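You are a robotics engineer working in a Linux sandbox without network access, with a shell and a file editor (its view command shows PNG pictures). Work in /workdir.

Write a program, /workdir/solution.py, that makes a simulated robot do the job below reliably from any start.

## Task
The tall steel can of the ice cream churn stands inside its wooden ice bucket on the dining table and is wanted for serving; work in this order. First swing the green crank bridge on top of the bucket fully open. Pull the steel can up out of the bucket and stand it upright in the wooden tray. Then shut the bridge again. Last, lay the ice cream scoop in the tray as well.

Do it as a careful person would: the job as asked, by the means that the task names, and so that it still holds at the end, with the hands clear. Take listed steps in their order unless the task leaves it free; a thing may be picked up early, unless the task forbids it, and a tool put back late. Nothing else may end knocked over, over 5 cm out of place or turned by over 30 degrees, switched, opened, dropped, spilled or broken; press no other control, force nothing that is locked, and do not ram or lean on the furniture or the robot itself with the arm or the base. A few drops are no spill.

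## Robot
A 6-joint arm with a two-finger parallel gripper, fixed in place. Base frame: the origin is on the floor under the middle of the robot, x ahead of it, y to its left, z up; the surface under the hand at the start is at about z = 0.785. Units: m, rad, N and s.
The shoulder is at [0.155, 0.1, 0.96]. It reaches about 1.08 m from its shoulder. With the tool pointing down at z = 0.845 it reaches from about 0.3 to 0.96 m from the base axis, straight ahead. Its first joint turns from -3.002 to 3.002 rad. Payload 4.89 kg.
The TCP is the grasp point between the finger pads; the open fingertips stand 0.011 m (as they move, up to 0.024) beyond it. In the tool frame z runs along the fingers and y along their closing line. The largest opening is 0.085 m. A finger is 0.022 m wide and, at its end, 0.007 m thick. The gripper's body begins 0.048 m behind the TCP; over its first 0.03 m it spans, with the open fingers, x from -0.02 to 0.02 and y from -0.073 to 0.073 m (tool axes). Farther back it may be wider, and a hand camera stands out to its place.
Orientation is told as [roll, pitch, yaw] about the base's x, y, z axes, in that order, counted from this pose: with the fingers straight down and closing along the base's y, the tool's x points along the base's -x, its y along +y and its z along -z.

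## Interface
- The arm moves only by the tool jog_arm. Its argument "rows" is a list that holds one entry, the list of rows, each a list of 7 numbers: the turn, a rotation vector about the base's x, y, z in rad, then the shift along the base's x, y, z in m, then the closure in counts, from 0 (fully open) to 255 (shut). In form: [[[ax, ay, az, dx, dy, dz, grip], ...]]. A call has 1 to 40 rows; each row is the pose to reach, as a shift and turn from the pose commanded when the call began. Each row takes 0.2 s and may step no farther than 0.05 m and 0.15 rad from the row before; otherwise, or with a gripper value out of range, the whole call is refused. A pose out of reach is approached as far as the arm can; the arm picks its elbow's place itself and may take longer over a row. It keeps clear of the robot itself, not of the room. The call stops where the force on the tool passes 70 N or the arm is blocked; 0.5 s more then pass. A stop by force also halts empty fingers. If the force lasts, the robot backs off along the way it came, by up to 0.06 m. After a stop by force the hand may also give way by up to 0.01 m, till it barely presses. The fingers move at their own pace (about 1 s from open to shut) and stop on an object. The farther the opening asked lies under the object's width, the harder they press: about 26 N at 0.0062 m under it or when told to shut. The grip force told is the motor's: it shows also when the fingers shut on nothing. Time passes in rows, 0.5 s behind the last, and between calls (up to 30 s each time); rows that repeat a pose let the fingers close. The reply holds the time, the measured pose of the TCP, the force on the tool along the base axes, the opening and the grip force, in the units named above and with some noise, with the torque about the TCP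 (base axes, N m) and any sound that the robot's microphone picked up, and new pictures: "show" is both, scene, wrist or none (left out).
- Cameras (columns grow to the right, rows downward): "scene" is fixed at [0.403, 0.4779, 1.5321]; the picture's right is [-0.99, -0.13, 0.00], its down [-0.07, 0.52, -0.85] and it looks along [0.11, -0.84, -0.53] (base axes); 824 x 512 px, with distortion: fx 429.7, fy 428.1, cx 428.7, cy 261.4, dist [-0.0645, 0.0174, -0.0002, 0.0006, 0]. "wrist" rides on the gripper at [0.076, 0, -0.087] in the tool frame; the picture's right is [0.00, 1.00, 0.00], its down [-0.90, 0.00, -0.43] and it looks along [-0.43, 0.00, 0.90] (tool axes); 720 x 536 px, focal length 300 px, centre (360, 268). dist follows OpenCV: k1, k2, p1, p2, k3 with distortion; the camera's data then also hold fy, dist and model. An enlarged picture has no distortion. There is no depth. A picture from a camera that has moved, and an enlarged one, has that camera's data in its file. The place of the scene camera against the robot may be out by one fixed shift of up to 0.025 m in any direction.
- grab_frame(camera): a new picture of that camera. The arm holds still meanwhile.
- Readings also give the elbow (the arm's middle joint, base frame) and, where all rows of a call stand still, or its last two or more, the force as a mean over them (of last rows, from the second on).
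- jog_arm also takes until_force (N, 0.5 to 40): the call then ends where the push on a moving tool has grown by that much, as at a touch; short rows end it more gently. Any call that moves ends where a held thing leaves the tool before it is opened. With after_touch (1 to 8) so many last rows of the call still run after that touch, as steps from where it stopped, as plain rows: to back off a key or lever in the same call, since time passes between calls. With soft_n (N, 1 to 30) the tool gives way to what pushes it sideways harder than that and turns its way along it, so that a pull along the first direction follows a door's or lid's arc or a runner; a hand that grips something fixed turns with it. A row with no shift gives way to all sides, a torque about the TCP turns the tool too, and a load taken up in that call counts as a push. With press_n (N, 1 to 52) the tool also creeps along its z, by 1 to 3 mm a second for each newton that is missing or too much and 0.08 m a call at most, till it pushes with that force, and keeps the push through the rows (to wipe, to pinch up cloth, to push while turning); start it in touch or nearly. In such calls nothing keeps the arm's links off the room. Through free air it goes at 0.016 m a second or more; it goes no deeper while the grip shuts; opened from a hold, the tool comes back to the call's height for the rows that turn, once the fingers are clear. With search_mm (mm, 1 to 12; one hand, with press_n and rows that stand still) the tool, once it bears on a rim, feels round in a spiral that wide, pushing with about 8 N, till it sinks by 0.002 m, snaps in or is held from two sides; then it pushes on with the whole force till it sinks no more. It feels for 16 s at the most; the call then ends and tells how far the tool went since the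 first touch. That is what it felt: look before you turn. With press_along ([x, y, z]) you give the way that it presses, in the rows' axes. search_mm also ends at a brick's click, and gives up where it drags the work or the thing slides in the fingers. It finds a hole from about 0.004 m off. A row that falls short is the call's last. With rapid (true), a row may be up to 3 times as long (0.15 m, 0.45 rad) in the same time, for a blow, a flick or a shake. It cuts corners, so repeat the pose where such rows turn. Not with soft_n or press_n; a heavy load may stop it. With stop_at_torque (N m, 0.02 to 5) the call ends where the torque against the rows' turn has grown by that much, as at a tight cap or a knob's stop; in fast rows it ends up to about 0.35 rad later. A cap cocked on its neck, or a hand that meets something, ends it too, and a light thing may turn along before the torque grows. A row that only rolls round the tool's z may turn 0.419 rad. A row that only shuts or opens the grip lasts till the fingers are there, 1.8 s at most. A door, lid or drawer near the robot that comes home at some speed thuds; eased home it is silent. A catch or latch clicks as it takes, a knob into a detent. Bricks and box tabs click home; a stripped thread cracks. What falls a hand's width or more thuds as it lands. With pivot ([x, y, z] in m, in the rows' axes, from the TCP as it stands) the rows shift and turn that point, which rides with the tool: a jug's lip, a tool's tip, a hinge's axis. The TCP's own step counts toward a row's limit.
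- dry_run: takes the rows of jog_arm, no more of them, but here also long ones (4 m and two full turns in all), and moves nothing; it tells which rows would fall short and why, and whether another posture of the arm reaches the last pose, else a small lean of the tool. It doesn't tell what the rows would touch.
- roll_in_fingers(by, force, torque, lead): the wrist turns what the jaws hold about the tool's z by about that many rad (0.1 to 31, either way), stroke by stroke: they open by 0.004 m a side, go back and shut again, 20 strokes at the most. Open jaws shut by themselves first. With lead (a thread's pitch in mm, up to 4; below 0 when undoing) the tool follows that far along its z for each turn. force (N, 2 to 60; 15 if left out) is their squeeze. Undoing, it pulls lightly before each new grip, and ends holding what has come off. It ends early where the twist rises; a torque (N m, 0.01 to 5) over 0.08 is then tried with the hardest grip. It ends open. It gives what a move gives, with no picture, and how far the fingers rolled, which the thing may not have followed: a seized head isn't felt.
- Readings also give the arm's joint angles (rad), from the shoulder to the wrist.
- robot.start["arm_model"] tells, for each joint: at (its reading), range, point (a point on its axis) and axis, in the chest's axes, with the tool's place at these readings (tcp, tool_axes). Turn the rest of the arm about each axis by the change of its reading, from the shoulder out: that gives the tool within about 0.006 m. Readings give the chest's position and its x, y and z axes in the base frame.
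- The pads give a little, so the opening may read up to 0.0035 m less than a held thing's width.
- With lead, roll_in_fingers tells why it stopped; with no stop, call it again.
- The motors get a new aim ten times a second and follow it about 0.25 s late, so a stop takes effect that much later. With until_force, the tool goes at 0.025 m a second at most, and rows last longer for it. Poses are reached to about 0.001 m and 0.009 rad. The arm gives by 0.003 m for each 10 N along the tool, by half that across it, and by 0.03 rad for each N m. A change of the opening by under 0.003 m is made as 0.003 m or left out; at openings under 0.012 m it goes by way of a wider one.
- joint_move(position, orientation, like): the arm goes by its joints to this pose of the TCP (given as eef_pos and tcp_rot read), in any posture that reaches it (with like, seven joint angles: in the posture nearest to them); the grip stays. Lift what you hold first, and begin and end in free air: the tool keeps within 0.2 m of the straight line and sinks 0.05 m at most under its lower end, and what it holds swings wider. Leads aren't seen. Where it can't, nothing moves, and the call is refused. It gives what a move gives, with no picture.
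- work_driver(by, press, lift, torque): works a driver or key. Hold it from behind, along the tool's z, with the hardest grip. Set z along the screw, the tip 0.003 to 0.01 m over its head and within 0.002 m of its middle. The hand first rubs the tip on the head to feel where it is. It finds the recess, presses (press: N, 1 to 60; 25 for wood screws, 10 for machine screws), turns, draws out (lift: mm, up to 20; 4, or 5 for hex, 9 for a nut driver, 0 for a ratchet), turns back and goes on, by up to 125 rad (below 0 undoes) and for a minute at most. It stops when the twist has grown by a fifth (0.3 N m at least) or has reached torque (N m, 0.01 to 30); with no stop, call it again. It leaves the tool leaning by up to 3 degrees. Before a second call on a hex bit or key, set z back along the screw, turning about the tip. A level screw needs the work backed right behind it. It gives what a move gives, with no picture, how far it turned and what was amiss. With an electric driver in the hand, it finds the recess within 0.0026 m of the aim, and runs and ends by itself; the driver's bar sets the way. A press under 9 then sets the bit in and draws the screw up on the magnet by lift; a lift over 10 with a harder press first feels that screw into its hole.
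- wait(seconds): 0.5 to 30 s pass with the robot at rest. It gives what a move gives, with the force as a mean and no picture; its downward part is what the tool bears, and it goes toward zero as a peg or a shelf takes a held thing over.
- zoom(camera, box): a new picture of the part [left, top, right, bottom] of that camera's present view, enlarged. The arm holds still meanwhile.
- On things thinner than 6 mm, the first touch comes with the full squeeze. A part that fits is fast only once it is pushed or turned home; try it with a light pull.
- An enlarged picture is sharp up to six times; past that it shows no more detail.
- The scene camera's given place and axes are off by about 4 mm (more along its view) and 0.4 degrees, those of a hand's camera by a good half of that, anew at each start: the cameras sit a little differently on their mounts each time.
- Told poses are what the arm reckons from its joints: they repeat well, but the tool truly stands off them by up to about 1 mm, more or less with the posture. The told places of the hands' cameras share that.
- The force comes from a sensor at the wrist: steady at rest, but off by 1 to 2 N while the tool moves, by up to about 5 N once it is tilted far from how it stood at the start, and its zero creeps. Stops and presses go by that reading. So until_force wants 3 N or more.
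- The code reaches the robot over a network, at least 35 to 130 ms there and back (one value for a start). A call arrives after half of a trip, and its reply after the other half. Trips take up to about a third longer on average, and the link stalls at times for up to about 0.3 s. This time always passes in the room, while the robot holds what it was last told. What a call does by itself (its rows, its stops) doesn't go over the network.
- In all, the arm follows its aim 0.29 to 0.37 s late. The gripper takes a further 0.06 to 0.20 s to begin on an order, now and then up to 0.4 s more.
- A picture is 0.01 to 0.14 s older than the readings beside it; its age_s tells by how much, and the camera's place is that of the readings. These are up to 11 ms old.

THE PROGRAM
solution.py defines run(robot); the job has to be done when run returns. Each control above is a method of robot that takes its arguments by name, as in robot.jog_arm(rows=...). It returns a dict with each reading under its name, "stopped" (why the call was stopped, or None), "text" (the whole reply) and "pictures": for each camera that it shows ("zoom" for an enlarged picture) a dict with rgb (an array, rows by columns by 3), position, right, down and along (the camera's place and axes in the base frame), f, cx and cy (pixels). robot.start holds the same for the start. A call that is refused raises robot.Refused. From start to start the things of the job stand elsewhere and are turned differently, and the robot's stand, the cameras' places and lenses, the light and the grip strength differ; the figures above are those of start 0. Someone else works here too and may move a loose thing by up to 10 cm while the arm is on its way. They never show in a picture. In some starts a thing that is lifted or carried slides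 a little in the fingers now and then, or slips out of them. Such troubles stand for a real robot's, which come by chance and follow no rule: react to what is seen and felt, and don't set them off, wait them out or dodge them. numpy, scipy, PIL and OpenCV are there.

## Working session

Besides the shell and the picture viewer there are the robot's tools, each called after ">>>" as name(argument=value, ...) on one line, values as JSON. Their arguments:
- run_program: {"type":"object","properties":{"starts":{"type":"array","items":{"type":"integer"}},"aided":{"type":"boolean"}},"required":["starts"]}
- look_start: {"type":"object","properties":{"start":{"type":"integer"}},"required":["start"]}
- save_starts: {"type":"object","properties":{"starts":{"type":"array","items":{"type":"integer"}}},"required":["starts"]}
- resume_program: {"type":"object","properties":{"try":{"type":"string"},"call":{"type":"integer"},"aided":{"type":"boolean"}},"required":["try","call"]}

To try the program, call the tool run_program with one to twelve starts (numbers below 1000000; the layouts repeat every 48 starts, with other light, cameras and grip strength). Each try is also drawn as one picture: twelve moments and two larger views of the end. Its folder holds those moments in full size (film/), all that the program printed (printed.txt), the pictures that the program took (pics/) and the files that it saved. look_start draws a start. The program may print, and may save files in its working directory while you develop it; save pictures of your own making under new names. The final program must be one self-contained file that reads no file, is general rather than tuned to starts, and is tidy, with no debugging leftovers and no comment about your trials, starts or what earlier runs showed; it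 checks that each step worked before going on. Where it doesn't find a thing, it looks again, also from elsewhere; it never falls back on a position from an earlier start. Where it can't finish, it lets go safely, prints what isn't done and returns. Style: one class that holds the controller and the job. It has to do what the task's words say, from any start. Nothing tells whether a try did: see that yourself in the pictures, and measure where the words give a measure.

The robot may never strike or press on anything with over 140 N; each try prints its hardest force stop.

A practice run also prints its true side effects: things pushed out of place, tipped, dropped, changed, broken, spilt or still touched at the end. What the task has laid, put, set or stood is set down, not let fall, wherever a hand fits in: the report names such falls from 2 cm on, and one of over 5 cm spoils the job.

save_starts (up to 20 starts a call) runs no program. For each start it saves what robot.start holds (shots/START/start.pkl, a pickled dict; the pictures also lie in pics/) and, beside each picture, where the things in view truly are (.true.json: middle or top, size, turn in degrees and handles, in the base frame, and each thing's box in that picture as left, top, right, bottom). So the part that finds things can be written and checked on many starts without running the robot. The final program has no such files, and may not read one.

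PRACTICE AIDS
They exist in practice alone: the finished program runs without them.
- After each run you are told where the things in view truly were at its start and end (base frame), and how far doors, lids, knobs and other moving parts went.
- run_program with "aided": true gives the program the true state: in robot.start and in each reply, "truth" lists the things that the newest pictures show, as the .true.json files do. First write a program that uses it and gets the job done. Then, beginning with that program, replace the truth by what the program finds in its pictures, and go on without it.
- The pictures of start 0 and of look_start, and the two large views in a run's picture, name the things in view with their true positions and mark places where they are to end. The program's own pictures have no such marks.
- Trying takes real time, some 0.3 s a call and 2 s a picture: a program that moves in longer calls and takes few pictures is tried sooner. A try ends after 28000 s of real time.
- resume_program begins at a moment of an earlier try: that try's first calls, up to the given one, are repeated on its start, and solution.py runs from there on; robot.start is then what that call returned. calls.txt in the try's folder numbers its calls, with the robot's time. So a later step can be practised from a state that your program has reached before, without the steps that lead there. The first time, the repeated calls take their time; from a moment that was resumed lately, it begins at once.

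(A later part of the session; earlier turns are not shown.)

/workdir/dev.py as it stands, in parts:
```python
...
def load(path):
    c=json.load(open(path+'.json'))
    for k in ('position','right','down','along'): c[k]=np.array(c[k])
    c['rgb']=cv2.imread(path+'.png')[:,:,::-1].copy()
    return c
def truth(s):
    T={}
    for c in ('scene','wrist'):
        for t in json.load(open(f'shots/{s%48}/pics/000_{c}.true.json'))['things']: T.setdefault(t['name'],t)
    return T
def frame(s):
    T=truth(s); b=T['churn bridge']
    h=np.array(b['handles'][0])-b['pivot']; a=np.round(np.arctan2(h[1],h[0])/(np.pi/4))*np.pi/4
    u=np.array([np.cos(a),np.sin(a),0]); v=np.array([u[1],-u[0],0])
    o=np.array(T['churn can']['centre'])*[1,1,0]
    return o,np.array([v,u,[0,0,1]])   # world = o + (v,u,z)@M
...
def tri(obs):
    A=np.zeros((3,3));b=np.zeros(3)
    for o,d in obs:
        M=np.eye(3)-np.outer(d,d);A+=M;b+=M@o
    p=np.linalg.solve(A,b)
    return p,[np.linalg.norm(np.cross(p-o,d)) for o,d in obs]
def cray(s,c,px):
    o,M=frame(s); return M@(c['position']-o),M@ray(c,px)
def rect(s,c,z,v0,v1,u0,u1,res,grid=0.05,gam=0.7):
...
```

View /workdir/m1.png

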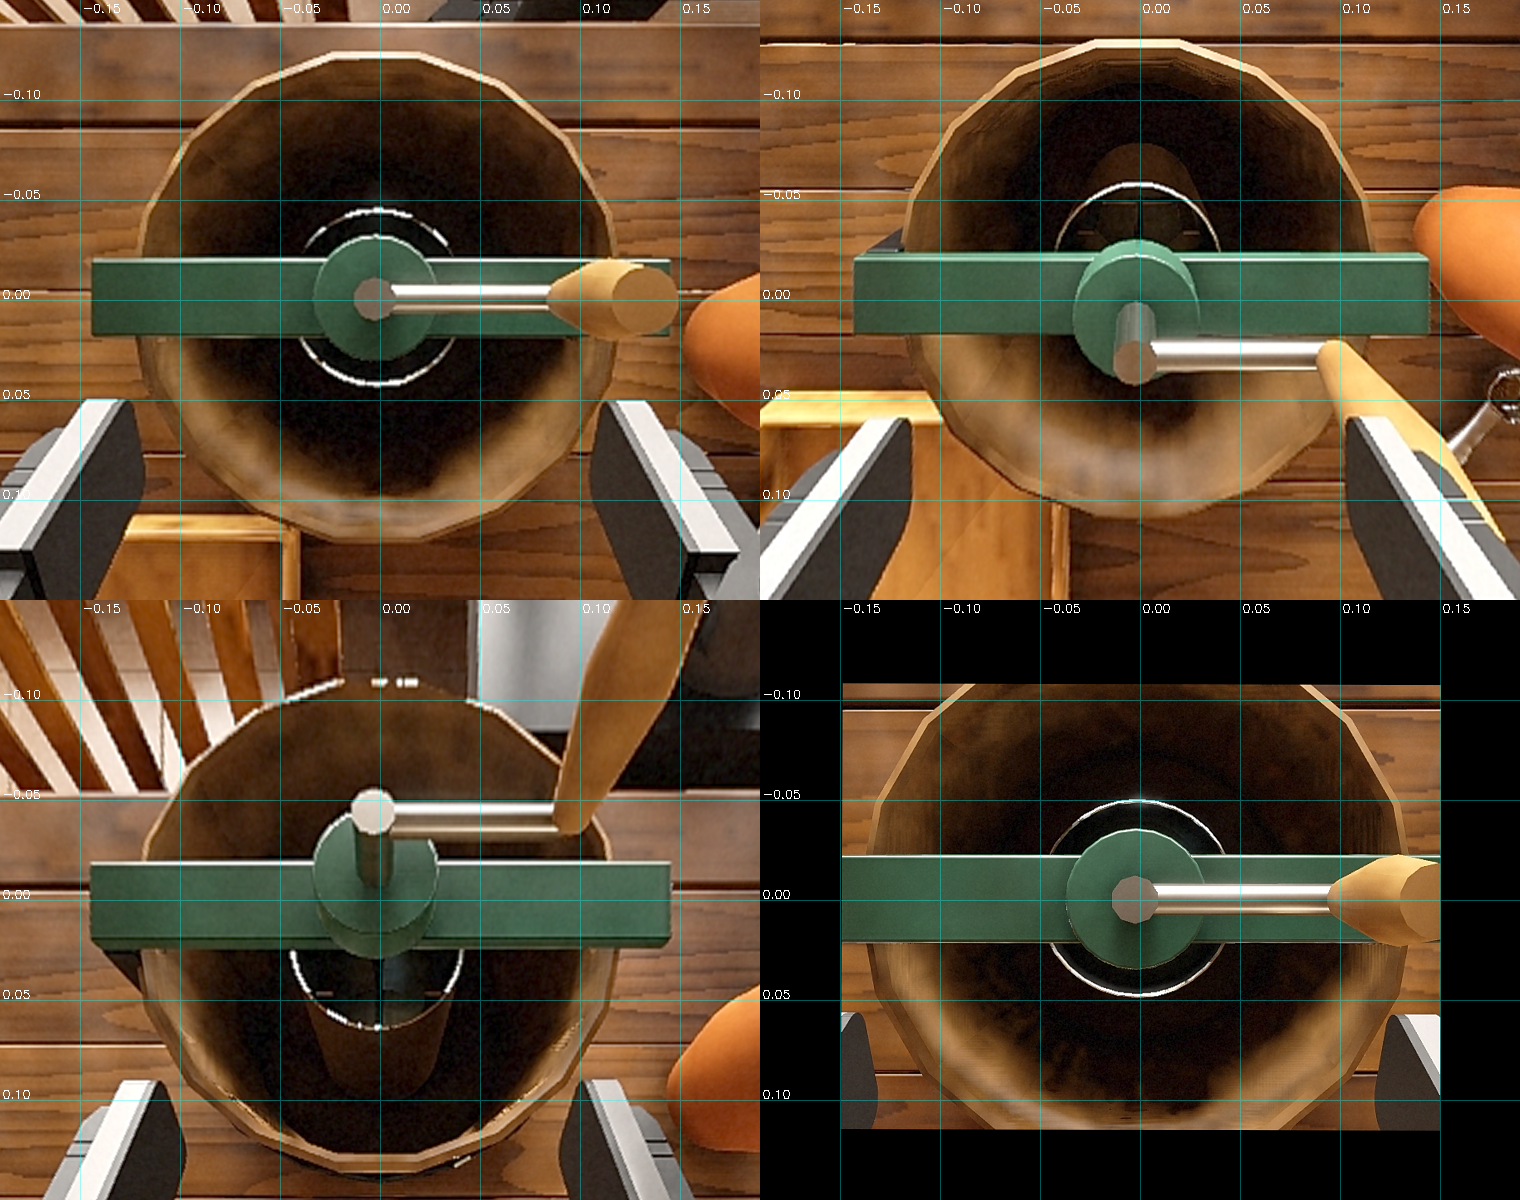

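View /workdir/m2.png

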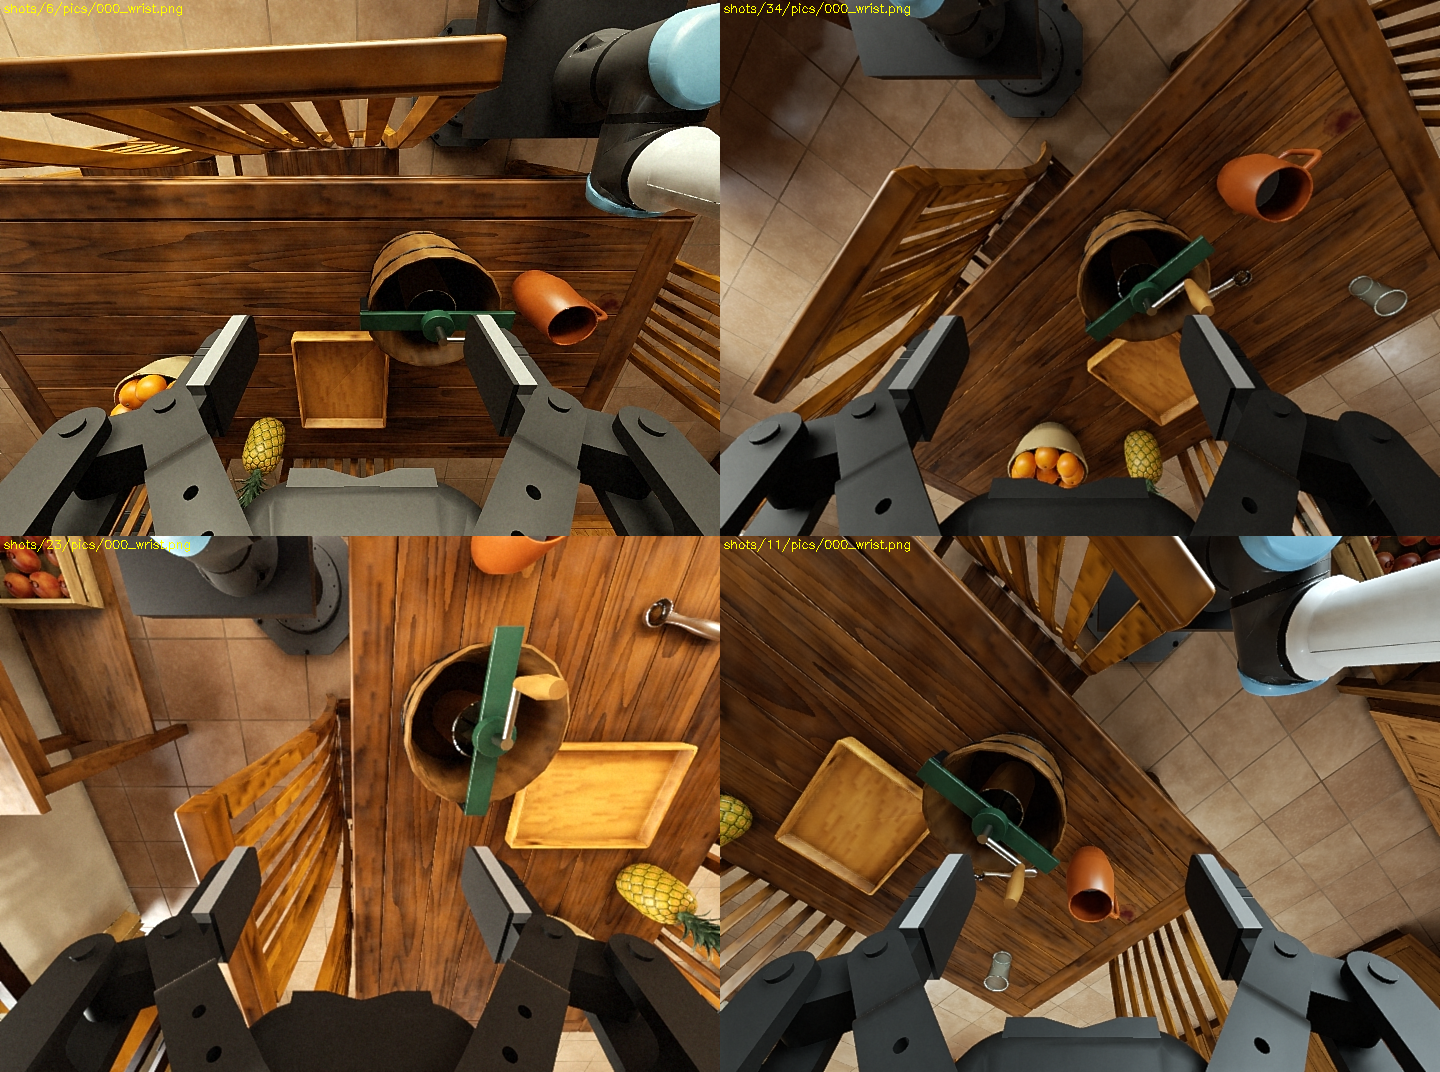

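```bash
cd /workdir; python3 - <<'E'
from dev import *
W=lambda s:load(f'shots/{s}/pics/000_wrist')
print('chair',tri([cray(6,W(6),(505,38)),cray(34,W(34),(175,168)),cray(23,W(23),(177,276)),cray(11,W(11),(493,54))]))
S=load('shots/0/pics/000_scene')
print('chair2',tri([cray(6,W(6),(505,38)),cray(34,W(34),(175,168)),cray(0,S,(682,200))]))
print('chair far',tri([cray(34,W(34),(36,388)),cray(0,S,(624,142))]))
P='runs/005_start0/pics/'
a,b,c=load(P+'002_wrist'),load(P+'008_wrist'),load(P+'006_wrist')
z=load(P+'005_zoom');z3=load(P+'003_zoom')
print('crank top',tri([cray(0,b,(200+(1261-720)/2,100+52/2)),cray(0,a,((1066-640)*720/640,236*720/640))]))
print('shaft top',tri([cray(0,b,(200+(1033-720)/2,100+205/2)),cray(0,z,(350,325))]))
print('jug',tri([cray(0,W(0),(413,222)),cray(6,W(6),(572,322)),cray(34,W(34),(562,192))]))
print('glass',tri([cray(0,W(0),(428,385)),cray(34,W(34),(671,301))]))
print('pineapple top',tri([cray(0,S,(301,176)),cray(6,W(6),(252,500))]))
for s in (6,23,11,0):
    print(s)
ims=[rect(s,W(s),0.825,0.15,0.57,-0.37,-0.03,0.0007) for s in (6,23,11,12)]+[rect(s,load(f'shots/{s}/pics/000_scene'),0.825,0.15,0.57,-0.37,-0.03,0.0007) for s in (4,0)]
cv2.imwrite('m1.png',np.vstack([np.hstack(ims[:3]),np.hstack(ims[3:])]))
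for s in range(48):
    o,M=frame(s); T=truth(s); sc=T['ice cream scoop']
    print(s,'J1',np.round(M@(np.array([0.06,0,0])-o),2)[:2],'scoop',np.round(M@(sc['centre']-o),2)[:2],'handle',np.round(M@(sc['handles'][0]-o),2)[:2],'r %.3f'%np.hypot(sc['handles'][0][0]-0.06,sc['handles'][0][1]))
E
```

```text
chair (array([-0.40321929, -0.03549976,  1.1905566 ]), [np.float64(0.0017311338361515895), np.float64(0.004660312491047849), np.float64(0.003987673622330481), np.float64(0.0003640096128953715)])
chair2 (array([-0.40531754, -0.03390188,  1.19966062]), [np.float64(0.006369208222141388), np.float64(0.002661948266317742), np.float64(0.005990393897555773)])
chair far (array([-0.38981526, -0.41090835,  1.20716339]), [np.float64(0.0027509464834404897), np.float64(0.0027509464834404545)])
crank top (array([-1.12333295e-03,  7.78170524e-02,  1.13731903e+00]), [np.float64(0.00043509878114197454), np.float64(0.00043509878114211554)])
shaft top (array([-2.47804382e-04, -1.69779287e-03,  1.05430665e+00]), [np.float64(0.0001329819690448218), np.float64(0.0001329819690448227)])
jug (array([0.02036313, 0.28918525, 0.96952967]), [np.float64(0.006578666628178581), np.float64(0.00346883208312062), np.float64(0.009734452873789722)])
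glass (array([0.43389265, 0.35819199, 0.93762934]), [np.float64(0.002814836014708121), np.float64(0.002814836014707976)])
pineapple top (array([ 0.53511753, -0.42594833,  1.04352974]), [np.float64(0.012103211196188575), np.float64(0.012103211196188337)])
6
23
11
0
0 J1 [-0.37  0.3 ] scoop [0.22 0.28] handle [0.25 0.25] r 0.626
1 J1 [-0.37  0.25] scoop [0.33 0.29] handle [0.35 0.33] r 0.720
2 J1 [-0.42  0.3 ] scoop [0.24 0.32] handle [0.28 0.34] r 0.699
3 J1 [-0.37  0.35] scoop [0.49 0.1 ] handle [0.47 0.06] r 0.885
4 J1 [-0.37  0.35] scoop [0.44 0.14] handle [0.47 0.16] r 0.864
5 J1 [-0.42  0.3 ] scoop [0.41 0.12] handle [0.38 0.09] r 0.823
6 J1 [-0.42  0.3 ] scoop [0.21 0.25] handle [0.23 0.28] r 0.655
7 J1 [-0.42  0.25] scoop [0.26 0.26] handle [0.23 0.29] r 0.647
8 J1 [-0.37  0.25] scoop [0.39 0.26] handle [0.43 0.26] r 0.804
9 J1 [-0.37  0.3 ] scoop [0.23 0.34] handle [0.26 0.37] r 0.634
10 J1 [-0.37  0.35] scoop [0.42 0.2 ] handle [0.44 0.24] r 0.813
11 J1 [-0.59 -0.01] scoop [0.23 0.15] handle [0.2  0.18] r 0.811
12 J1 [-0.43  0.29] scoop [0.47 0.13] handle [0.47 0.09] r 0.923
13 J1 [-0.37  0.35] scoop [0.44 0.12] handle [0.4  0.15] r 0.801
14 J1 [-0.37  0.35] scoop [0.24 0.2 ] handle [0.28 0.22] r 0.667
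15 J1 [-0.37  0.25] scoop [0.32 0.23] handle [0.34 0.19] r 0.710
16 J1 [-0.42  0.25] scoop [0.29 0.24] handle [0.33 0.24] r 0.751
17 J1 [-0.37  0.35] scoop [0.48 0.11] handle [0.5  0.07] r 0.916
18 J1 [-0.37  0.25] scoop [0.4  0.12] handle [0.37 0.15] r 0.751
19 J1 [-0.37  0.35] scoop [0.49 0.11] handle [0.53 0.12] r 0.928
20 J1 [-0.42  0.3 ] scoop [0.38 0.22] handle [0.37 0.18] r 0.799
21 J1 [-0.42  0.3 ] scoop [0.37 0.2 ] handle [0.34 0.17] r 0.768
22 J1 [-0.42  0.25] scoop [0.31 0.31] handle [0.35 0.29] r 0.772
23 J1 [-0.43  0.29] scoop [0.43 0.17] handle [0.47 0.16] r 0.908
24 J1 [-0.37  0.35] scoop [0.2  0.14] handle [0.19 0.1 ] r 0.610
25 J1 [-0.37  0.35] scoop [0.53 0.11] handle [0.51 0.07] r 0.923
26 J1 [-0.37  0.25] scoop [0.32 0.18] handle [0.32 0.13] r 0.700
27 J1 [-0.37  0.25] scoop [0.4  0.16] handle [0.38 0.2 ] r 0.754
28 J1 [-0.37  0.25] scoop [0.48 0.25] handle [0.44 0.23] r 0.812
29 J1 [-0.37  0.35] scoop [0.34 0.2 ] handle [0.29 0.19] r 0.684
30 J1 [-0.42  0.25] scoop [0.21 0.25] handle [0.26 0.26] r 0.677
31 J1 [-0.37  0.25] scoop [0.31 0.09] handle [0.36 0.09] r 0.745
32 J1 [-0.37  0.35] scoop [0.17 0.26] handle [0.18 0.21] r 0.565
33 J1 [-0.37  0.3 ] scoop [0.31 0.21] handle [0.34 0.17] r 0.718
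34 J1 [-0.59  0.11] scoop [0.24 0.09] handle [0.23 0.05] r 0.824
35 J1 [-0.43  0.29] scoop [0.54 0.15] handle [0.55 0.11] r 0.995
36 J1 [-0.37  0.3 ] scoop [0.16 0.28] handle [0.16 0.24] r 0.531
37 J1 [-0.42  0.2 ] scoop [0.38 0.24] handle [0.42 0.25] r 0.839
38 J1 [-0.37  0.3 ] scoop [0.41 0.15] handle [0.4  0.11] r 0.798
39 J1 [-0.37  0.25] scoop [0.34 0.04] handle [0.38 0.04] r 0.781
40 J1 [-0.59  0.11] scoop [0.27 0.08] handle [0.29 0.12] r 0.875
41 J1 [-0.59  0.11] scoop [0.25 0.11] handle [0.21 0.1 ] r 0.793
42 J1 [-0.37  0.25] scoop [0.41 0.13] handle [0.37 0.12] r 0.747
43 J1 [-0.37  0.25] scoop [0.45 0.16] handle [0.49 0.15] r 0.868
44 J1 [-0.37  0.25] scoop [0.29 0.15] handle [0.33 0.14] r 0.708
45 J1 [-0.37  0.25] scoop [0.27 0.28] handle [0.29 0.32] r 0.661
46 J1 [-0.37  0.35] scoop [0.25 0.22] handle [0.28 0.2 ] r 0.671
47 J1 [-0.37  0.35] scoop [0.47 0.09] handle [0.43 0.09] r 0.838
```

View /workdir/m1.png

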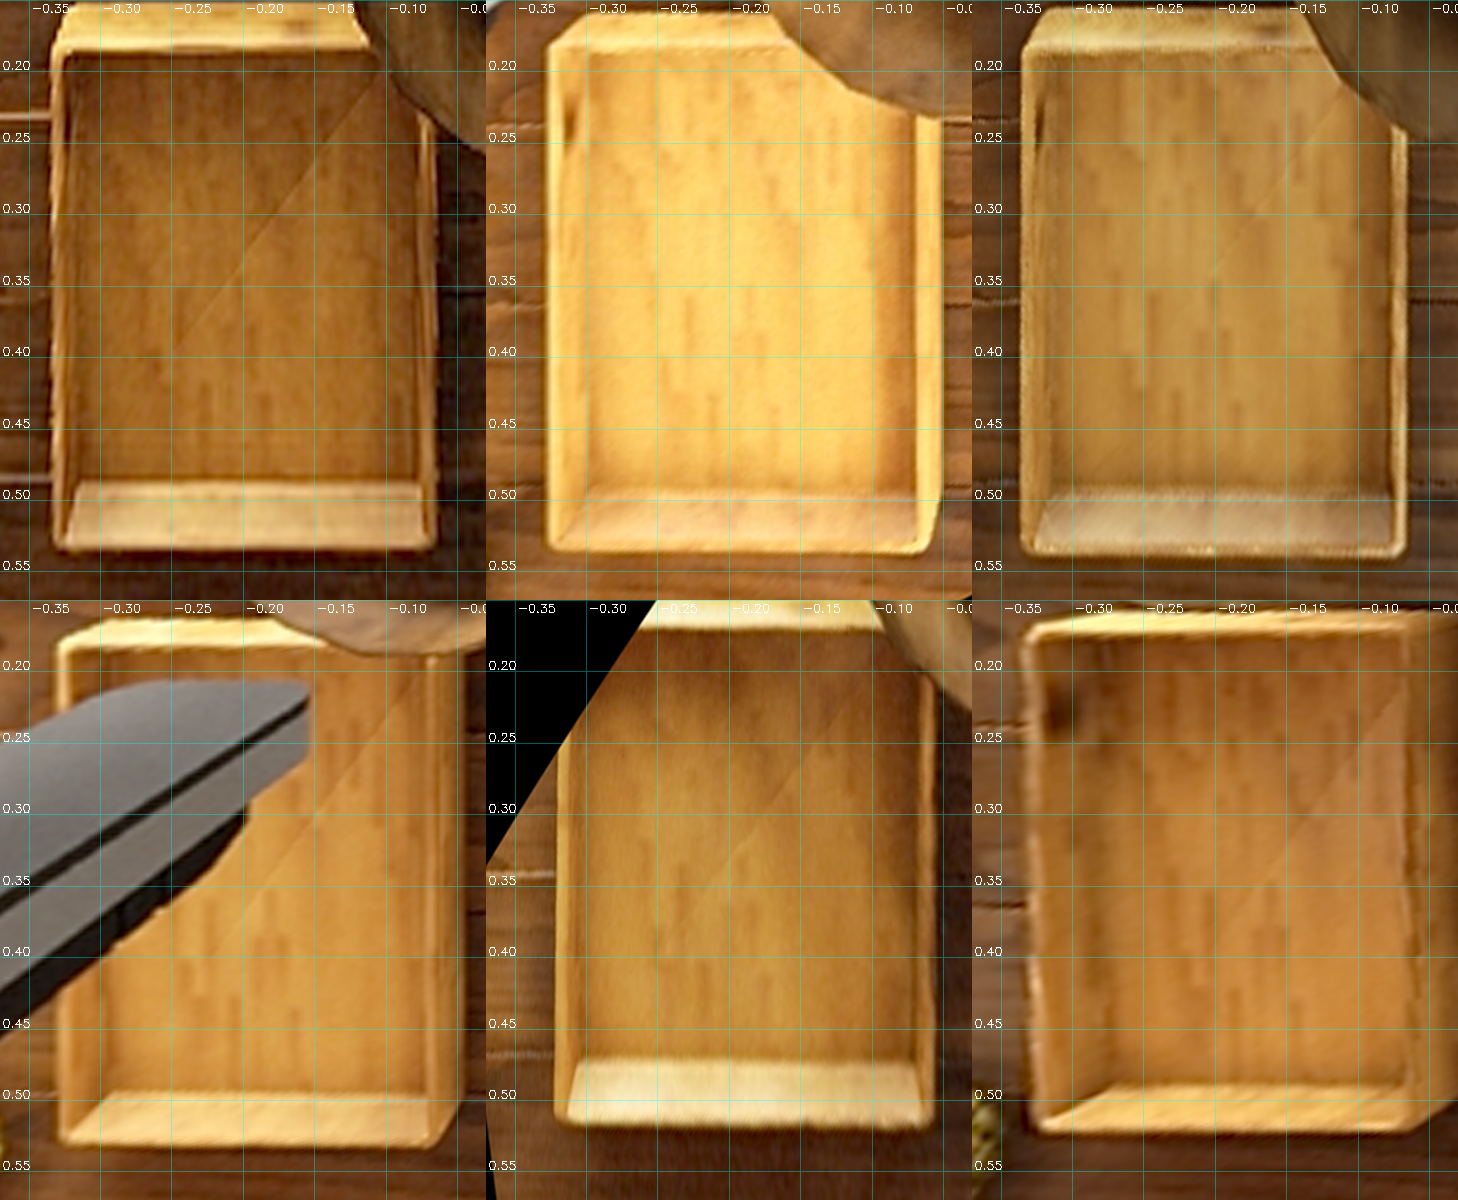

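>>> save_starts(starts=[48,49,59,60,82])

```text
shots/48: start.pkl, pics/000_scene.true.json, pics/000_wrist.true.json
shots/49: start.pkl, pics/000_scene.true.json, pics/000_wrist.true.json
shots/59: start.pkl, pics/000_scene.true.json, pics/000_wrist.true.json
shots/60: start.pkl, pics/000_scene.true.json, pics/000_wrist.true.json
shots/82: start.pkl, pics/000_scene.true.json, pics/000_wrist.true.json
```

```bash
cd /workdir; python3 - <<'E'
import json
for s in (48,49,59,60,82):
    for q in (s,s%48):
        T={t['name']:t for c in ('wrist','scene') for t in json.load(open(f'shots/{q}/pics/000_{c}.true.json'))['things']}
        print(q,T['churn can']['centre'],T['ice cream scoop']['centre'],T['ice cream scoop']['yaw'])
E
cat > kin.py <<'E'
import numpy as np
from scipy.spatial.transform import Rotation as Rot
Z=np.array([0,0,1.])
SH=np.array([0.06,0,0.96])
def unit(a): return a/np.linalg.norm(a,axis=-1,keepdims=True)
def posture(p,R):
    p=np.atleast_2d(p); R=np.broadcast_to(R,(len(p),3,3))
    x,y,z=R[:,:,0],R[:,:,1],R[:,:,2]
    w=p-0.242*z-SH
    q1=np.arctan2(w[:,1],w[:,0])-np.arcsin(np.clip(0.134/np.hypot(w[:,0],w[:,1]),-1,1))
    e=np.stack([np.cos(q1),np.sin(q1),0*q1],1); n=np.cross(Z,e)
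    a=unit(np.cross(z,n)); b=w-0.1*a
    be,bz=(b*e).sum(1),b[:,2]; D=np.hypot(be,bz)
    q3=np.arccos(np.clip((D*D-0.425**2-0.392**2)/(2*0.425*0.392),-1,1))
    q2=np.arctan2(be,bz)-np.arctan2(0.392*np.sin(q3),0.425+0.392*np.cos(q3))
    q4=q2+q3+np.arctan2(a[:,2],(a*e).sum(1))
    q5=np.arccos((z*n).sum(1)); q6=np.arctan2((y*a).sum(1),-(x*a).sum(1))
    el=0.425*(np.sin(q2)[:,None]*e+np.cos(q2)[:,None]*Z)
    f=b-0.127*n
    caps={'upper':(0.138*n,el+0.138*n,0.056),'elbow':(el-0.01*n,el+0.16*n,0.062),'fore':(el+0.007*n,f,0.044),
      'w1':(f-0.02*n,b,0.045),'w2':(b-0.03*a,w,0.045),'w3':(w-0.03*z,w+0.145*z,0.045)}
    caps={k:(v[0]+SH,v[1]+SH,v[2]) for k,v in caps.items()}
    caps['knuckle']=(p-0.066*z-0.052*y,p-0.066*z+0.052*y,0.022)
    caps['cam']=(p-0.10*z+0.04*x,p-0.098*z+0.08*x,0.03)
    return np.stack([q1,q2,q3,q4,q5,q6],1),0.817-D,caps
def seg(P,a,b):
    d=b-a; t=np.clip((P-a)@d/(d@d),0,1); return np.linalg.norm(P-a-t[...,None]*d,axis=-1)
def cyl(P,c,r,top):
    h=np.linalg.norm(P[...,:2]-c[:2],axis=-1)-r; v=P[...,2]-top
    return np.hypot(np.maximum(h,0),np.maximum(v,0))+np.minimum(np.maximum(h,v),0)
def obst(P,th,can=None):
    # churn frame (v,u,z)
    d=np.array([0,np.cos(th),np.sin(th)]); m=np.array([0,-np.sin(th),np.cos(th)]); pv=np.array([0,-0.14,0.993])
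    o={'bucket':cyl(P,np.zeros(3),0.127,0.987),'bar':seg(P,pv,pv+0.268*d)-0.02,
       'crank':np.minimum(seg(P,pv+0.22*d+0.05*m,pv+0.22*d+0.135*m)-0.014,seg(P,pv+0.14*d+0.05*m,pv+0.22*d+0.05*m)-0.012),
       'hub':seg(P,pv+0.14*d,pv+0.14*d+0.01*m)-0.032,
       'jug':cyl(P,np.array([0.04,0.32]),0.062,0.96),'glass':cyl(P,np.array([0.5,0.39]),0.04,0.88),
       'chair':np.min([seg(P,np.array([v,-0.055,z]),np.array([v,-0.42,z])) for v,z in ((-0.385,1.18),(-0.36,1.12),(-0.33,1.05),(-0.3,0.98))],0)-0.025,
       'table':np.where(P[...,0]>-0.22,P[...,2]-0.785,1)}
    if can is not None: o['can']=cyl(P,can,0.05,0.96)
    return o
def clear(caps,o,M,th,can=None,skip=()):
    res={}
    for k,(a,b,r) in caps.items():
        t=np.linspace(0,1,15)[None,:,None]
        P=(a[:,None]*(1-t)+b[:,None]*t-o)@M.T
        for n,d in obst(P,th,can).items():
            if (k,n) not in skip: res[k,n]=d.min(1)-r
    return res
def tool(z,x):
    z=unit(z); x=unit(x-z*(x@z)); return np.stack([x,np.cross(z,x),z],1)
E
cat > feas.py <<'E'
from kin import *
from dev import frame,truth
print(posture(np.array([0.4601,-0.2998,1.2197]),Rot.from_euler('xyz',[-0.002,0.441,-0.005]).as_matrix()@np.diag([-1,1,-1.]))[0])
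seen=set()
for s in range(48):
    o,M=frame(s); key=tuple(np.round(o,2))
    if key in seen: continue
    seen.add(key); v,u,_=M
    print('==',s,np.round(M@(SH-o),2))
    for side in (1,-1):
      for a0,a1 in ((55,15),(55,35),(55,55)):
        worst=(9,None); Q=[];sl=[]
        for th in np.radians(np.linspace(0,105,15)):
            al=np.radians(a0+(a1-a0)*th/np.radians(105))
            p=o+0.993*Z-0.14*u+0.272*(np.cos(th)*u+np.sin(th)*Z)
            R=tool(-np.cos(al)*Z-np.sin(al)*u,side*(np.sin(al)*Z-np.cos(al)*u))
            q,slack,caps=posture(p,R); Q.append(q[0]); sl.append(slack[0])
            c=clear(caps,o,M,th); k=min(c,key=lambda k:c[k][0])
            if c[k][0]<worst[0]: worst=(round(c[k][0],3),k,round(np.degrees(th)))
        Q=np.array(Q)
        print(side,a0,a1,'slack %.3f'%min(sl),worst,Q.min(0).round(1),Q.max(0).round(1))
E
python3 feas.py
```

```text
48 [0.43, -0.3, 0.876] [0.654, -0.017, 0.798] 136.0
0 [0.43, -0.3, 0.876] [0.654, -0.017, 0.798] 136.0
49 [0.43, -0.25, 0.876] [0.757, 0.038, 0.798] -116.0
1 [0.43, -0.25, 0.876] [0.757, 0.038, 0.798] -116.0
59 [0.481, -0.41, 0.876] [0.752, -0.465, 0.798] -92.0
11 [0.481, -0.41, 0.876] [0.752, -0.465, 0.798] -92.0
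60 [0.35, 0.43, 0.876] [0.219, 0.899, 0.798] -178.0
12 [0.35, 0.43, 0.876] [0.219, 0.899, 0.798] -178.0
82 [0.551, 0.34, 0.876] [0.657, 0.578, 0.798] 124.0
34 [0.552, 0.339, 0.876] [0.657, 0.578, 0.798] 124.0
[[-0.76793151  0.22738892  1.09429201  0.99426376  1.87173073 -0.71330126]]
== 0 [-0.37  0.3   0.96]
1 55 15 slack 0.128 (np.float64(0.027), ('knuckle', 'bar'), 0) [-1.1 -0.3  1.1  1.6  1.7 -2.7] [-0.3  0.2  2.4  2.8  2.5 -2. ]
1 55 35 slack 0.206 (np.float64(0.027), ('knuckle', 'bar'), 105) [-1.  -0.3  1.5  2.1  1.9 -2.7] [-0.3  0.1  2.4  2.8  2.5 -2. ]
1 55 55 slack 0.280 (np.float64(0.025), ('knuckle', 'bar'), 105) [-1.  -0.3  1.7  2.4  2.  -2.8] [-0.3  0.   2.4  2.8  2.5 -2. ]
-1 55 15 slack 0.128 (np.float64(-0.004), ('cam', 'jug'), 0) [-1.1 -0.3  1.1  1.6  1.7  0.4] [-0.3  0.2  2.4  2.8  2.5  1.1]
-1 55 35 slack 0.206 (np.float64(-0.004), ('cam', 'jug'), 0) [-1.  -0.3  1.5  2.1  1.9  0.4] [-0.3  0.1  2.4  2.8  2.5  1.1]
-1 55 55 slack 0.280 (np.float64(-0.004), ('cam', 'jug'), 0) [-1.  -0.3  1.7  2.4  2.   0.4] [-0.3  0.   2.4  2.8  2.5  1.1]
== 1 [-0.37  0.25  0.96]
1 55 15 slack 0.153 (np.float64(0.027), ('knuckle', 'bar'), 0) [-1.1 -0.3  1.2  1.6  1.7 -2.7] [-0.1  0.1  2.4  2.5  2.5 -1.8]
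1 55 35 slack 0.230 (np.float64(0.027), ('knuckle', 'bar'), 105) [-1.  -0.3  1.5  2.1  1.9 -2.7] [-0.1 -0.   2.4  2.5  2.5 -1.8]
1 55 55 slack 0.303 (np.float64(0.025), ('knuckle', 'bar'), 105) [-0.9 -0.3  1.8  2.3  2.1 -2.7] [-0.1 -0.   2.4  2.6  2.5 -1.8]
-1 55 15 slack 0.153 (np.float64(-0.004), ('cam', 'jug'), 0) [-1.1 -0.3  1.2  1.6  1.7  0.5] [-0.1  0.1  2.4  2.5  2.5  1.3]
-1 55 35 slack 0.230 (np.float64(-0.004), ('cam', 'jug'), 0) [-1.  -0.3  1.5  2.1  1.9  0.5] [-0.1 -0.   2.4  2.5  2.5  1.3]
-1 55 55 slack 0.303 (np.float64(-0.004), ('cam', 'jug'), 0) [-0.9 -0.3  1.8  2.3  2.1  0.4] [-0.1 -0.   2.4  2.6  2.5  1.3]
== 2 [-0.42  0.3   0.96]
1 55 15 slack 0.104 (np.float64(0.027), ('knuckle', 'bar'), 0) [-1.  -0.2  1.   1.5  1.7 -2.6] [-0.3  0.3  2.3  2.7  2.5 -2. ]
1 55 35 slack 0.179 (np.float64(0.027), ('knuckle', 'bar'), 105) [-1.  -0.2  1.4  2.   1.9 -2.6] [-0.3  0.2  2.3  2.7  2.5 -2. ]
1 55 55 slack 0.249 (np.float64(0.025), ('knuckle', 'bar'), 105) [-0.9 -0.1  1.6  2.4  2.1 -2.7] [-0.3  0.1  2.3  2.7  2.5 -2. ]
-1 55 15 slack 0.104 (np.float64(-0.004), ('cam', 'jug'), 0) [-1.  -0.2  1.   1.5  1.7  0.5] [-0.3  0.3  2.3  2.7  2.5  1.1]
-1 55 35 slack 0.179 (np.float64(-0.004), ('cam', 'jug'), 0) [-1.  -0.2  1.4  2.   1.9  0.5] [-0.3  0.2  2.3  2.7  2.5  1.1]
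-1 55 55 slack 0.249 (np.float64(-0.004), ('cam', 'jug'), 0) [-0.9 -0.1  1.6  2.4  2.1  0.4] [-0.3  0.1  2.3  2.7  2.5  1.1]
== 3 [-0.37  0.35  0.96]
1 55 15 slack 0.100 (np.float64(0.027), ('knuckle', 'bar'), 0) [-1.1 -0.3  1.   1.6  1.7 -2.7] [-0.4  0.3  2.4  3.   2.4 -2.2]
1 55 35 slack 0.180 (np.float64(0.027), ('knuckle', 'bar'), 105) [-1.1 -0.2  1.4  2.1  1.8 -2.7] [-0.4  0.2  2.4  3.   2.4 -2.2]
1 55 55 slack 0.253 (np.float64(0.025), ('knuckle', 'bar'), 105) [-1.  -0.2  1.6  2.5  2.  -2.8] [-0.4  0.1  2.4  3.   2.4 -2.2]
-1 55 15 slack 0.100 (np.float64(-0.004), ('cam', 'jug'), 0) [-1.1 -0.3  1.   1.6  1.7  0.4] [-0.4  0.3  2.4  3.   2.4  0.9]
-1 55 35 slack 0.180 (np.float64(-0.004), ('cam', 'jug'), 0) [-1.1 -0.2  1.4  2.1  1.8  0.4] [-0.4  0.2  2.4  3.   2.4  0.9]
-1 55 55 slack 0.253 (np.float64(-0.004), ('cam', 'jug'), 0) [-1.  -0.2  1.6  2.5  2.   0.3] [-0.4  0.1  2.4  3.   2.4  0.9]
== 7 [-0.42  0.25  0.96]
1 55 15 slack 0.129 (np.float64(0.027), ('knuckle', 'bar'), 0) [-1.  -0.2  1.1  1.6  1.7 -2.6] [-0.1  0.2  2.3  2.5  2.5 -1.8]
1 55 35 slack 0.202 (np.float64(0.027), ('knuckle', 'bar'), 105) [-0.9 -0.2  1.4  2.   1.9 -2.6] [-0.1  0.1  2.3  2.5  2.5 -1.8]
1 55 55 slack 0.272 (np.float64(0.025), ('knuckle', 'bar'), 105) [-0.8 -0.2  1.7  2.2  2.2 -2.7] [-0.1  0.1  2.3  2.5  2.5 -1.8]
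-1 55 15 slack 0.129 (np.float64(-0.004), ('cam', 'jug'), 0) [-1.  -0.2  1.1  1.6  1.7  0.6] [-0.1  0.2  2.3  2.5  2.5  1.3]
-1 55 35 slack 0.202 (np.float64(-0.004), ('cam', 'jug'), 0) [-0.9 -0.2  1.4  2.   1.9  0.6] [-0.1  0.1  2.3  2.5  2.5  1.3]
-1 55 55 slack 0.272 (np.float64(-0.004), ('cam', 'jug'), 0) [-0.8 -0.2  1.7  2.2  2.2  0.5] [-0.1  0.1  2.3  2.5  2.5  1.3]
== 11 [-0.59 -0.01  0.96]
1 55 15 slack 0.104 (np.float64(0.027), ('knuckle', 'bar'), 0) [-1.2  0.2  1.   1.4  1.8 -2. ] [-0.5  0.5  1.5  1.6  2.5 -1. ]
1 55 35 slack 0.142 (np.float64(0.027), ('knuckle', 'bar'), 105) [-1.1  0.2  1.2  1.4  2.1 -2. ] [-0.5  0.5  1.5  1.7  2.5 -1. ]
1 55 55 slack 0.155 (np.float64(0.025), ('knuckle', 'bar'), 105) [-1.   0.2  1.3  1.3  2.5 -2. ] [-0.5  0.5  1.5  1.9  2.5 -1. ]
-1 55 15 slack 0.104 (np.float64(-0.004), ('cam', 'jug'), 0) [-1.2  0.2  1.   1.4  1.8  1.1] [-0.5  0.5  1.5  1.6  2.5  2.1]
-1 55 35 slack 0.142 (np.float64(-0.004), ('cam', 'jug'), 0) [-1.1  0.2  1.2  1.4  2.1  1.2] [-0.5  0.5  1.5  1.7  2.5  2.1]
-1 55 55 slack 0.155 (np.float64(-0.004), ('cam', 'jug'), 0) [-1.   0.2  1.3  1.3  2.5  1.2] [-0.5  0.5  1.5  1.9  2.5  2.1]
== 12 [-0.43  0.29  0.96]
1 55 15 slack 0.104 (np.float64(0.027), ('knuckle', 'bar'), 0) [ 0.6 -0.2  1.   1.5  1.7 -2.6] [ 1.3  0.3  2.3  2.7  2.5 -1.9]
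1 55 35 slack 0.178 (np.float64(0.027), ('knuckle', 'bar'), 105) [ 0.6 -0.1  1.3  2.   1.9 -2.6] [ 1.3  0.2  2.3  2.7  2.5 -1.9]
1 55 55 slack 0.247 (np.float64(0.025), ('knuckle', 'bar'), 105) [ 0.7 -0.1  1.6  2.4  2.1 -2.7] [ 1.3  0.1  2.3  2.7  2.5 -1.9]
-1 55 15 slack 0.104 (np.float64(-0.004), ('cam', 'jug'), 0) [ 0.6 -0.2  1.   1.5  1.7  0.5] [1.3 0.3 2.3 2.7 2.5 1.2]
-1 55 35 slack 0.178 (np.float64(-0.004), ('cam', 'jug'), 0) [ 0.6 -0.1  1.3  2.   1.9  0.5] [1.3 0.2 2.3 2.7 2.5 1.2]
-1 55 55 slack 0.247 (np.float64(-0.004), ('cam', 'jug'), 0) [ 0.7 -0.1  1.6  2.4  2.1  0.5] [1.3 0.1 2.3 2.7 2.5 1.2]
== 34 [-0.59  0.11  0.96]
1 55 15 slack 0.080 (np.float64(0.027), ('knuckle', 'bar'), 0) [ 0.2  0.2  0.9  1.4  1.8 -2.2] [ 0.9  0.4  1.7  1.9  2.5 -1.3]
1 55 35 slack 0.133 (np.float64(0.027), ('knuckle', 'bar'), 105) [ 0.3  0.2  1.2  1.7  2.1 -2.2] [ 0.9  0.4  1.7  1.9  2.5 -1.3]
1 55 55 slack 0.188 (np.float64(0.025), ('knuckle', 'bar'), 105) [ 0.4  0.2  1.4  1.7  2.4 -2.2] [ 0.9  0.4  1.7  2.2  2.5 -1.3]
-1 55 15 slack 0.080 (np.float64(-0.004), ('cam', 'jug'), 0) [0.2 0.2 0.9 1.4 1.8 0.9] [0.9 0.4 1.7 1.9 2.5 1.8]
-1 55 35 slack 0.133 (np.float64(-0.004), ('cam', 'jug'), 0) [0.3 0.2 1.2 1.7 2.1 1. ] [0.9 0.4 1.7 1.9 2.5 1.8]
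-1 55 55 slack 0.188 (np.float64(-0.004), ('cam', 'jug'), 0) [0.4 0.2 1.4 1.7 2.4 0.9] [0.9 0.4 1.7 2.2 2.5 1.8]
== 37 [-0.42  0.2   0.96]
1 55 15 slack 0.151 (np.float64(0.027), ('knuckle', 'bar'), 0) [-0.9 -0.2  1.2  1.6  1.7 -2.5] [-0.   0.1  2.2  2.3  2.5 -1.6]
1 55 35 slack 0.221 (np.float64(0.027), ('knuckle', 'bar'), 105) [-0.8 -0.2  1.5  2.   2.  -2.5] [-0.   0.   2.2  2.3  2.5 -1.6]
1 55 55 slack 0.291 (np.float64(0.025), ('knuckle', 'bar'), 105) [-0.8 -0.2  1.7  2.   2.2 -2.6] [-0.   0.   2.2  2.5  2.5 -1.6]
-1 55 15 slack 0.151 (np.float64(-0.004), ('cam', 'jug'), 0) [-0.9 -0.2  1.2  1.6  1.7  0.6] [-0.   0.1  2.2  2.3  2.5  1.6]
-1 55 35 slack 0.221 (np.float64(-0.004), ('cam', 'jug'), 0) [-0.8 -0.2  1.5  2.   2.   0.6] [-0.   0.   2.2  2.3  2.5  1.6]
-1 55 55 slack 0.291 (np.float64(-0.004), ('cam', 'jug'), 0) [-0.8 -0.2  1.7  2.   2.2  0.5] [-0.   0.   2.2  2.5  2.5  1.6]
```

```bash
cd /workdir; cat > feas2.py <<'E'
from kin import *
from dev import frame,truth
np.set_printoptions(linewidth=200,suppress=True)
seen=set()
for s in range(48):
    o,M=frame(s); key=tuple(np.round(o,2))
    if key in seen: continue
    seen.add(key); v,u,_=M
    print('==',s,np.round(M@(SH-o),2))
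    for gam in (0,15,30):
      out=[]
      for cv,cu in ((0.265,-0.15),(0.265,-0.2),(0.265,-0.25),(0.33,-0.15),(0.33,-0.25)):
        best=(-9,)
        for psi in np.radians(np.arange(0,360,15)):
          for sg in (1,-1):
            rad=np.cos(psi)*v+np.sin(psi)*u; tan=sg*np.cross(Z,rad)
            g=np.radians(gam)
            for gs in ((1,-1) if gam else (1,)):
              R=tool(-np.cos(g)*Z+gs*np.sin(g)*tan,tan)
              p=o+cv*v+cu*u+0.049*rad+np.array([0.945,1.0])[:,None]*Z
              q,slack,caps=posture(p,R)
              if slack.min()<0.012 or abs(q[:,5]).max()>2.9: continue
              c=clear(caps,o,M,np.radians(105)); k=min(c,key=lambda k:c[k].min())
              if c[k].min()>best[0]: best=(round(float(c[k].min()),3),'-'.join(k),round(np.degrees(psi)),round(float(slack.min()),3))
        out.append(best)
      print(gam,*out)
E
python3 feas2.py
```

```text
== 0 [-0.37  0.3   0.96]
0 (0.064, 'fore-hub', 45, 0.084) (0.039, 'fore-bar', 45, 0.058) (0.012, 'fore-bar', 45, 0.03) (0.089, 'fore-hub', 60, 0.043) (0.03, 'fore-hub', 90, 0.015)
15 (0.088, 'fore-hub', 90, 0.062) (0.062, 'fore-bar', 105, 0.06) (0.034, 'fore-bar', 105, 0.034) (0.11, 'fore-hub', 105, 0.029) (0.046, 'fore-hub', 135, 0.027)
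30 (0.114, 'fore-hub', 105, 0.041) (0.088, 'fore-hub', 120, 0.058) (0.059, 'fore-hub', 120, 0.035) (0.137, 'fore-hub', 135, 0.061) (0.077, 'fore-hub', 135, 0.02)
== 1 [-0.37  0.25  0.96]
0 (0.058, 'fore-bar', 45, 0.108) (0.031, 'fore-bar', 45, 0.084) (0.005, 'fore-bar', 45, 0.058) (0.083, 'fore-hub', 60, 0.065) (0.029, 'fore-hub', 60, 0.019)
15 (0.082, 'fore-hub', 105, 0.105) (0.054, 'fore-bar', 105, 0.083) (0.027, 'fore-bar', 105, 0.06) (0.103, 'fore-hub', 105, 0.049) (0.047, 'fore-hub', 120, 0.029)
30 (0.107, 'fore-hub', 105, 0.06) (0.083, 'fore-hub', 120, 0.078) (0.055, 'fore-hub', 120, 0.058) (0.128, 'fore-hub', 135, 0.077) (0.07, 'fore-hub', 135, 0.041)
== 2 [-0.42  0.3   0.96]
0 (0.054, 'fore-hub', 60, 0.056) (0.028, 'fore-bar', 60, 0.031) (-0.004, 'fore-bar', 75, 0.016) (0.073, 'fore-hub', 75, 0.014) (-9,)
15 (0.077, 'fore-hub', 105, 0.042) (0.048, 'fore-hub', 105, 0.019) (0.018, 'fore-hub', 120, 0.017) (0.091, 'fore-hub', 135, 0.031) (0.011, 'fore-hub', 165, 0.02)
30 (0.099, 'knuckle-bucket', 120, 0.035) (0.074, 'fore-hub', 120, 0.015) (0.041, 'fore-hub', 135, 0.033) (0.125, 'fore-hub', 135, 0.016) (0.055, 'fore-hub', 150, 0.014)
== 3 [-0.37  0.35  0.96]
0 (0.066, 'fore-hub', 30, 0.047) (0.042, 'fore-hub', 45, 0.03) (0.016, 'fore-hub', 60, 0.013) (0.094, 'fore-hub', 60, 0.019) (-9,)
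15 (0.091, 'fore-hub', 90, 0.038) (0.064, 'fore-hub', 105, 0.034) (0.034, 'fore-hub', 120, 0.028) (0.115, 'fore-hub', 120, 0.029) (0.04, 'fore-hub', 150, 0.018)
30 (0.115, 'w1-hub', 345, 0.074) (0.093, 'fore-hub', 120, 0.035) (0.057, 'fore-hub', 345, 0.023) (0.126, 'upper-jug', 135, 0.041) (0.075, 'fore-hub', 150, 0.031)
== 7 [-0.42  0.25  0.96]
0 (0.05, 'fore-hub', 45, 0.066) (0.021, 'fore-bar', 60, 0.056) (-0.007, 'fore-bar', 60, 0.031) (0.068, 'fore-hub', 75, 0.035) (-0.002, 'fore-bar', 120, 0.018)
15 (0.073, 'fore-hub', 105, 0.062) (0.044, 'fore-bar', 105, 0.042) (0.014, 'fore-bar', 105, 0.019) (0.088, 'fore-hub', 120, 0.028) (0.019, 'fore-hub', 150, 0.029)
30 (0.099, 'knuckle-bucket', 120, 0.051) (0.069, 'fore-hub', 120, 0.035) (0.037, 'fore-hub', 135, 0.054) (0.115, 'fore-hub', 135, 0.032) (0.048, 'fore-hub', 150, 0.035)
== 11 [-0.59 -0.01  0.96]
0 (-0.033, 'fore-bar', 90, 0.018) (-0.042, 'fore-bar', 150, 0.047) (-0.044, 'fore-crank', 225, 0.013) (-9,) (-9,)
15 (-0.014, 'fore-bar', 150, 0.031) (-0.038, 'fore-crank', 240, 0.082) (-0.036, 'fore-crank', 180, 0.014) (-0.038, 'fore-bar', 195, 0.023) (-0.04, 'fore-crank', 120, 0.013)
30 (0.009, 'fore-hub', 165, 0.048) (-0.02, 'fore-bar', 165, 0.047) (-0.022, 'upper-chair', 150, 0.068) (-0.002, 'fore-hub', 180, 0.021) (-0.036, 'fore-crank', 135, 0.041)
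== 12 [-0.43  0.29  0.96]
0 (0.051, 'fore-hub', 60, 0.052) (0.025, 'fore-hub', 60, 0.028) (-0.008, 'fore-bar', 75, 0.014) (0.067, 'fore-hub', 90, 0.021) (-9,)
15 (0.074, 'fore-hub', 105, 0.038) (0.044, 'fore-hub', 105, 0.016) (0.015, 'fore-hub', 120, 0.014) (0.087, 'fore-hub', 135, 0.027) (0.007, 'fore-hub', 165, 0.017)
30 (0.099, 'knuckle-bucket', 120, 0.029) (0.069, 'fore-hub', 135, 0.05) (0.038, 'fore-hub', 135, 0.029) (0.115, 'fore-hub', 150, 0.049) (0.049, 'fore-hub', 15, 0.013)
== 34 [-0.59  0.11  0.96]
0 (-0.018, 'fore-bar', 120, 0.02) (-0.048, 'fore-bar', 180, 0.016) (-9,) (-9,) (-9,)
15 (0.009, 'fore-hub', 150, 0.017) (-0.036, 'fore-bar', 165, 0.026) (-0.034, 'fore-crank', 240, 0.027) (-9,) (-9,)
30 (0.03, 'fore-hub', 15, 0.014) (-0.007, 'fore-hub', 165, 0.033) (-0.03, 'fore-crank', 150, 0.016) (0.025, 'fore-hub', 180, 0.012) (-0.035, 'fore-crank', 255, 0.017)
== 37 [-0.42  0.2   0.96]
0 (0.042, 'fore-bar', 60, 0.098) (0.012, 'fore-bar', 45, 0.066) (-0.016, 'fore-bar', 60, 0.056) (0.062, 'fore-hub', 75, 0.053) (0.005, 'fore-bar', 75, 0.014)
15 (0.065, 'fore-bar', 105, 0.08) (0.035, 'fore-bar', 105, 0.062) (0.005, 'fore-bar', 105, 0.042) (0.081, 'fore-hub', 120, 0.044) (0.021, 'fore-bar', 135, 0.031)
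30 (0.092, 'fore-hub', 120, 0.066) (0.063, 'fore-hub', 120, 0.051) (0.034, 'fore-hub', 120, 0.035) (0.105, 'fore-hub', 135, 0.045) (0.043, 'fore-hub', 135, 0.016)
```

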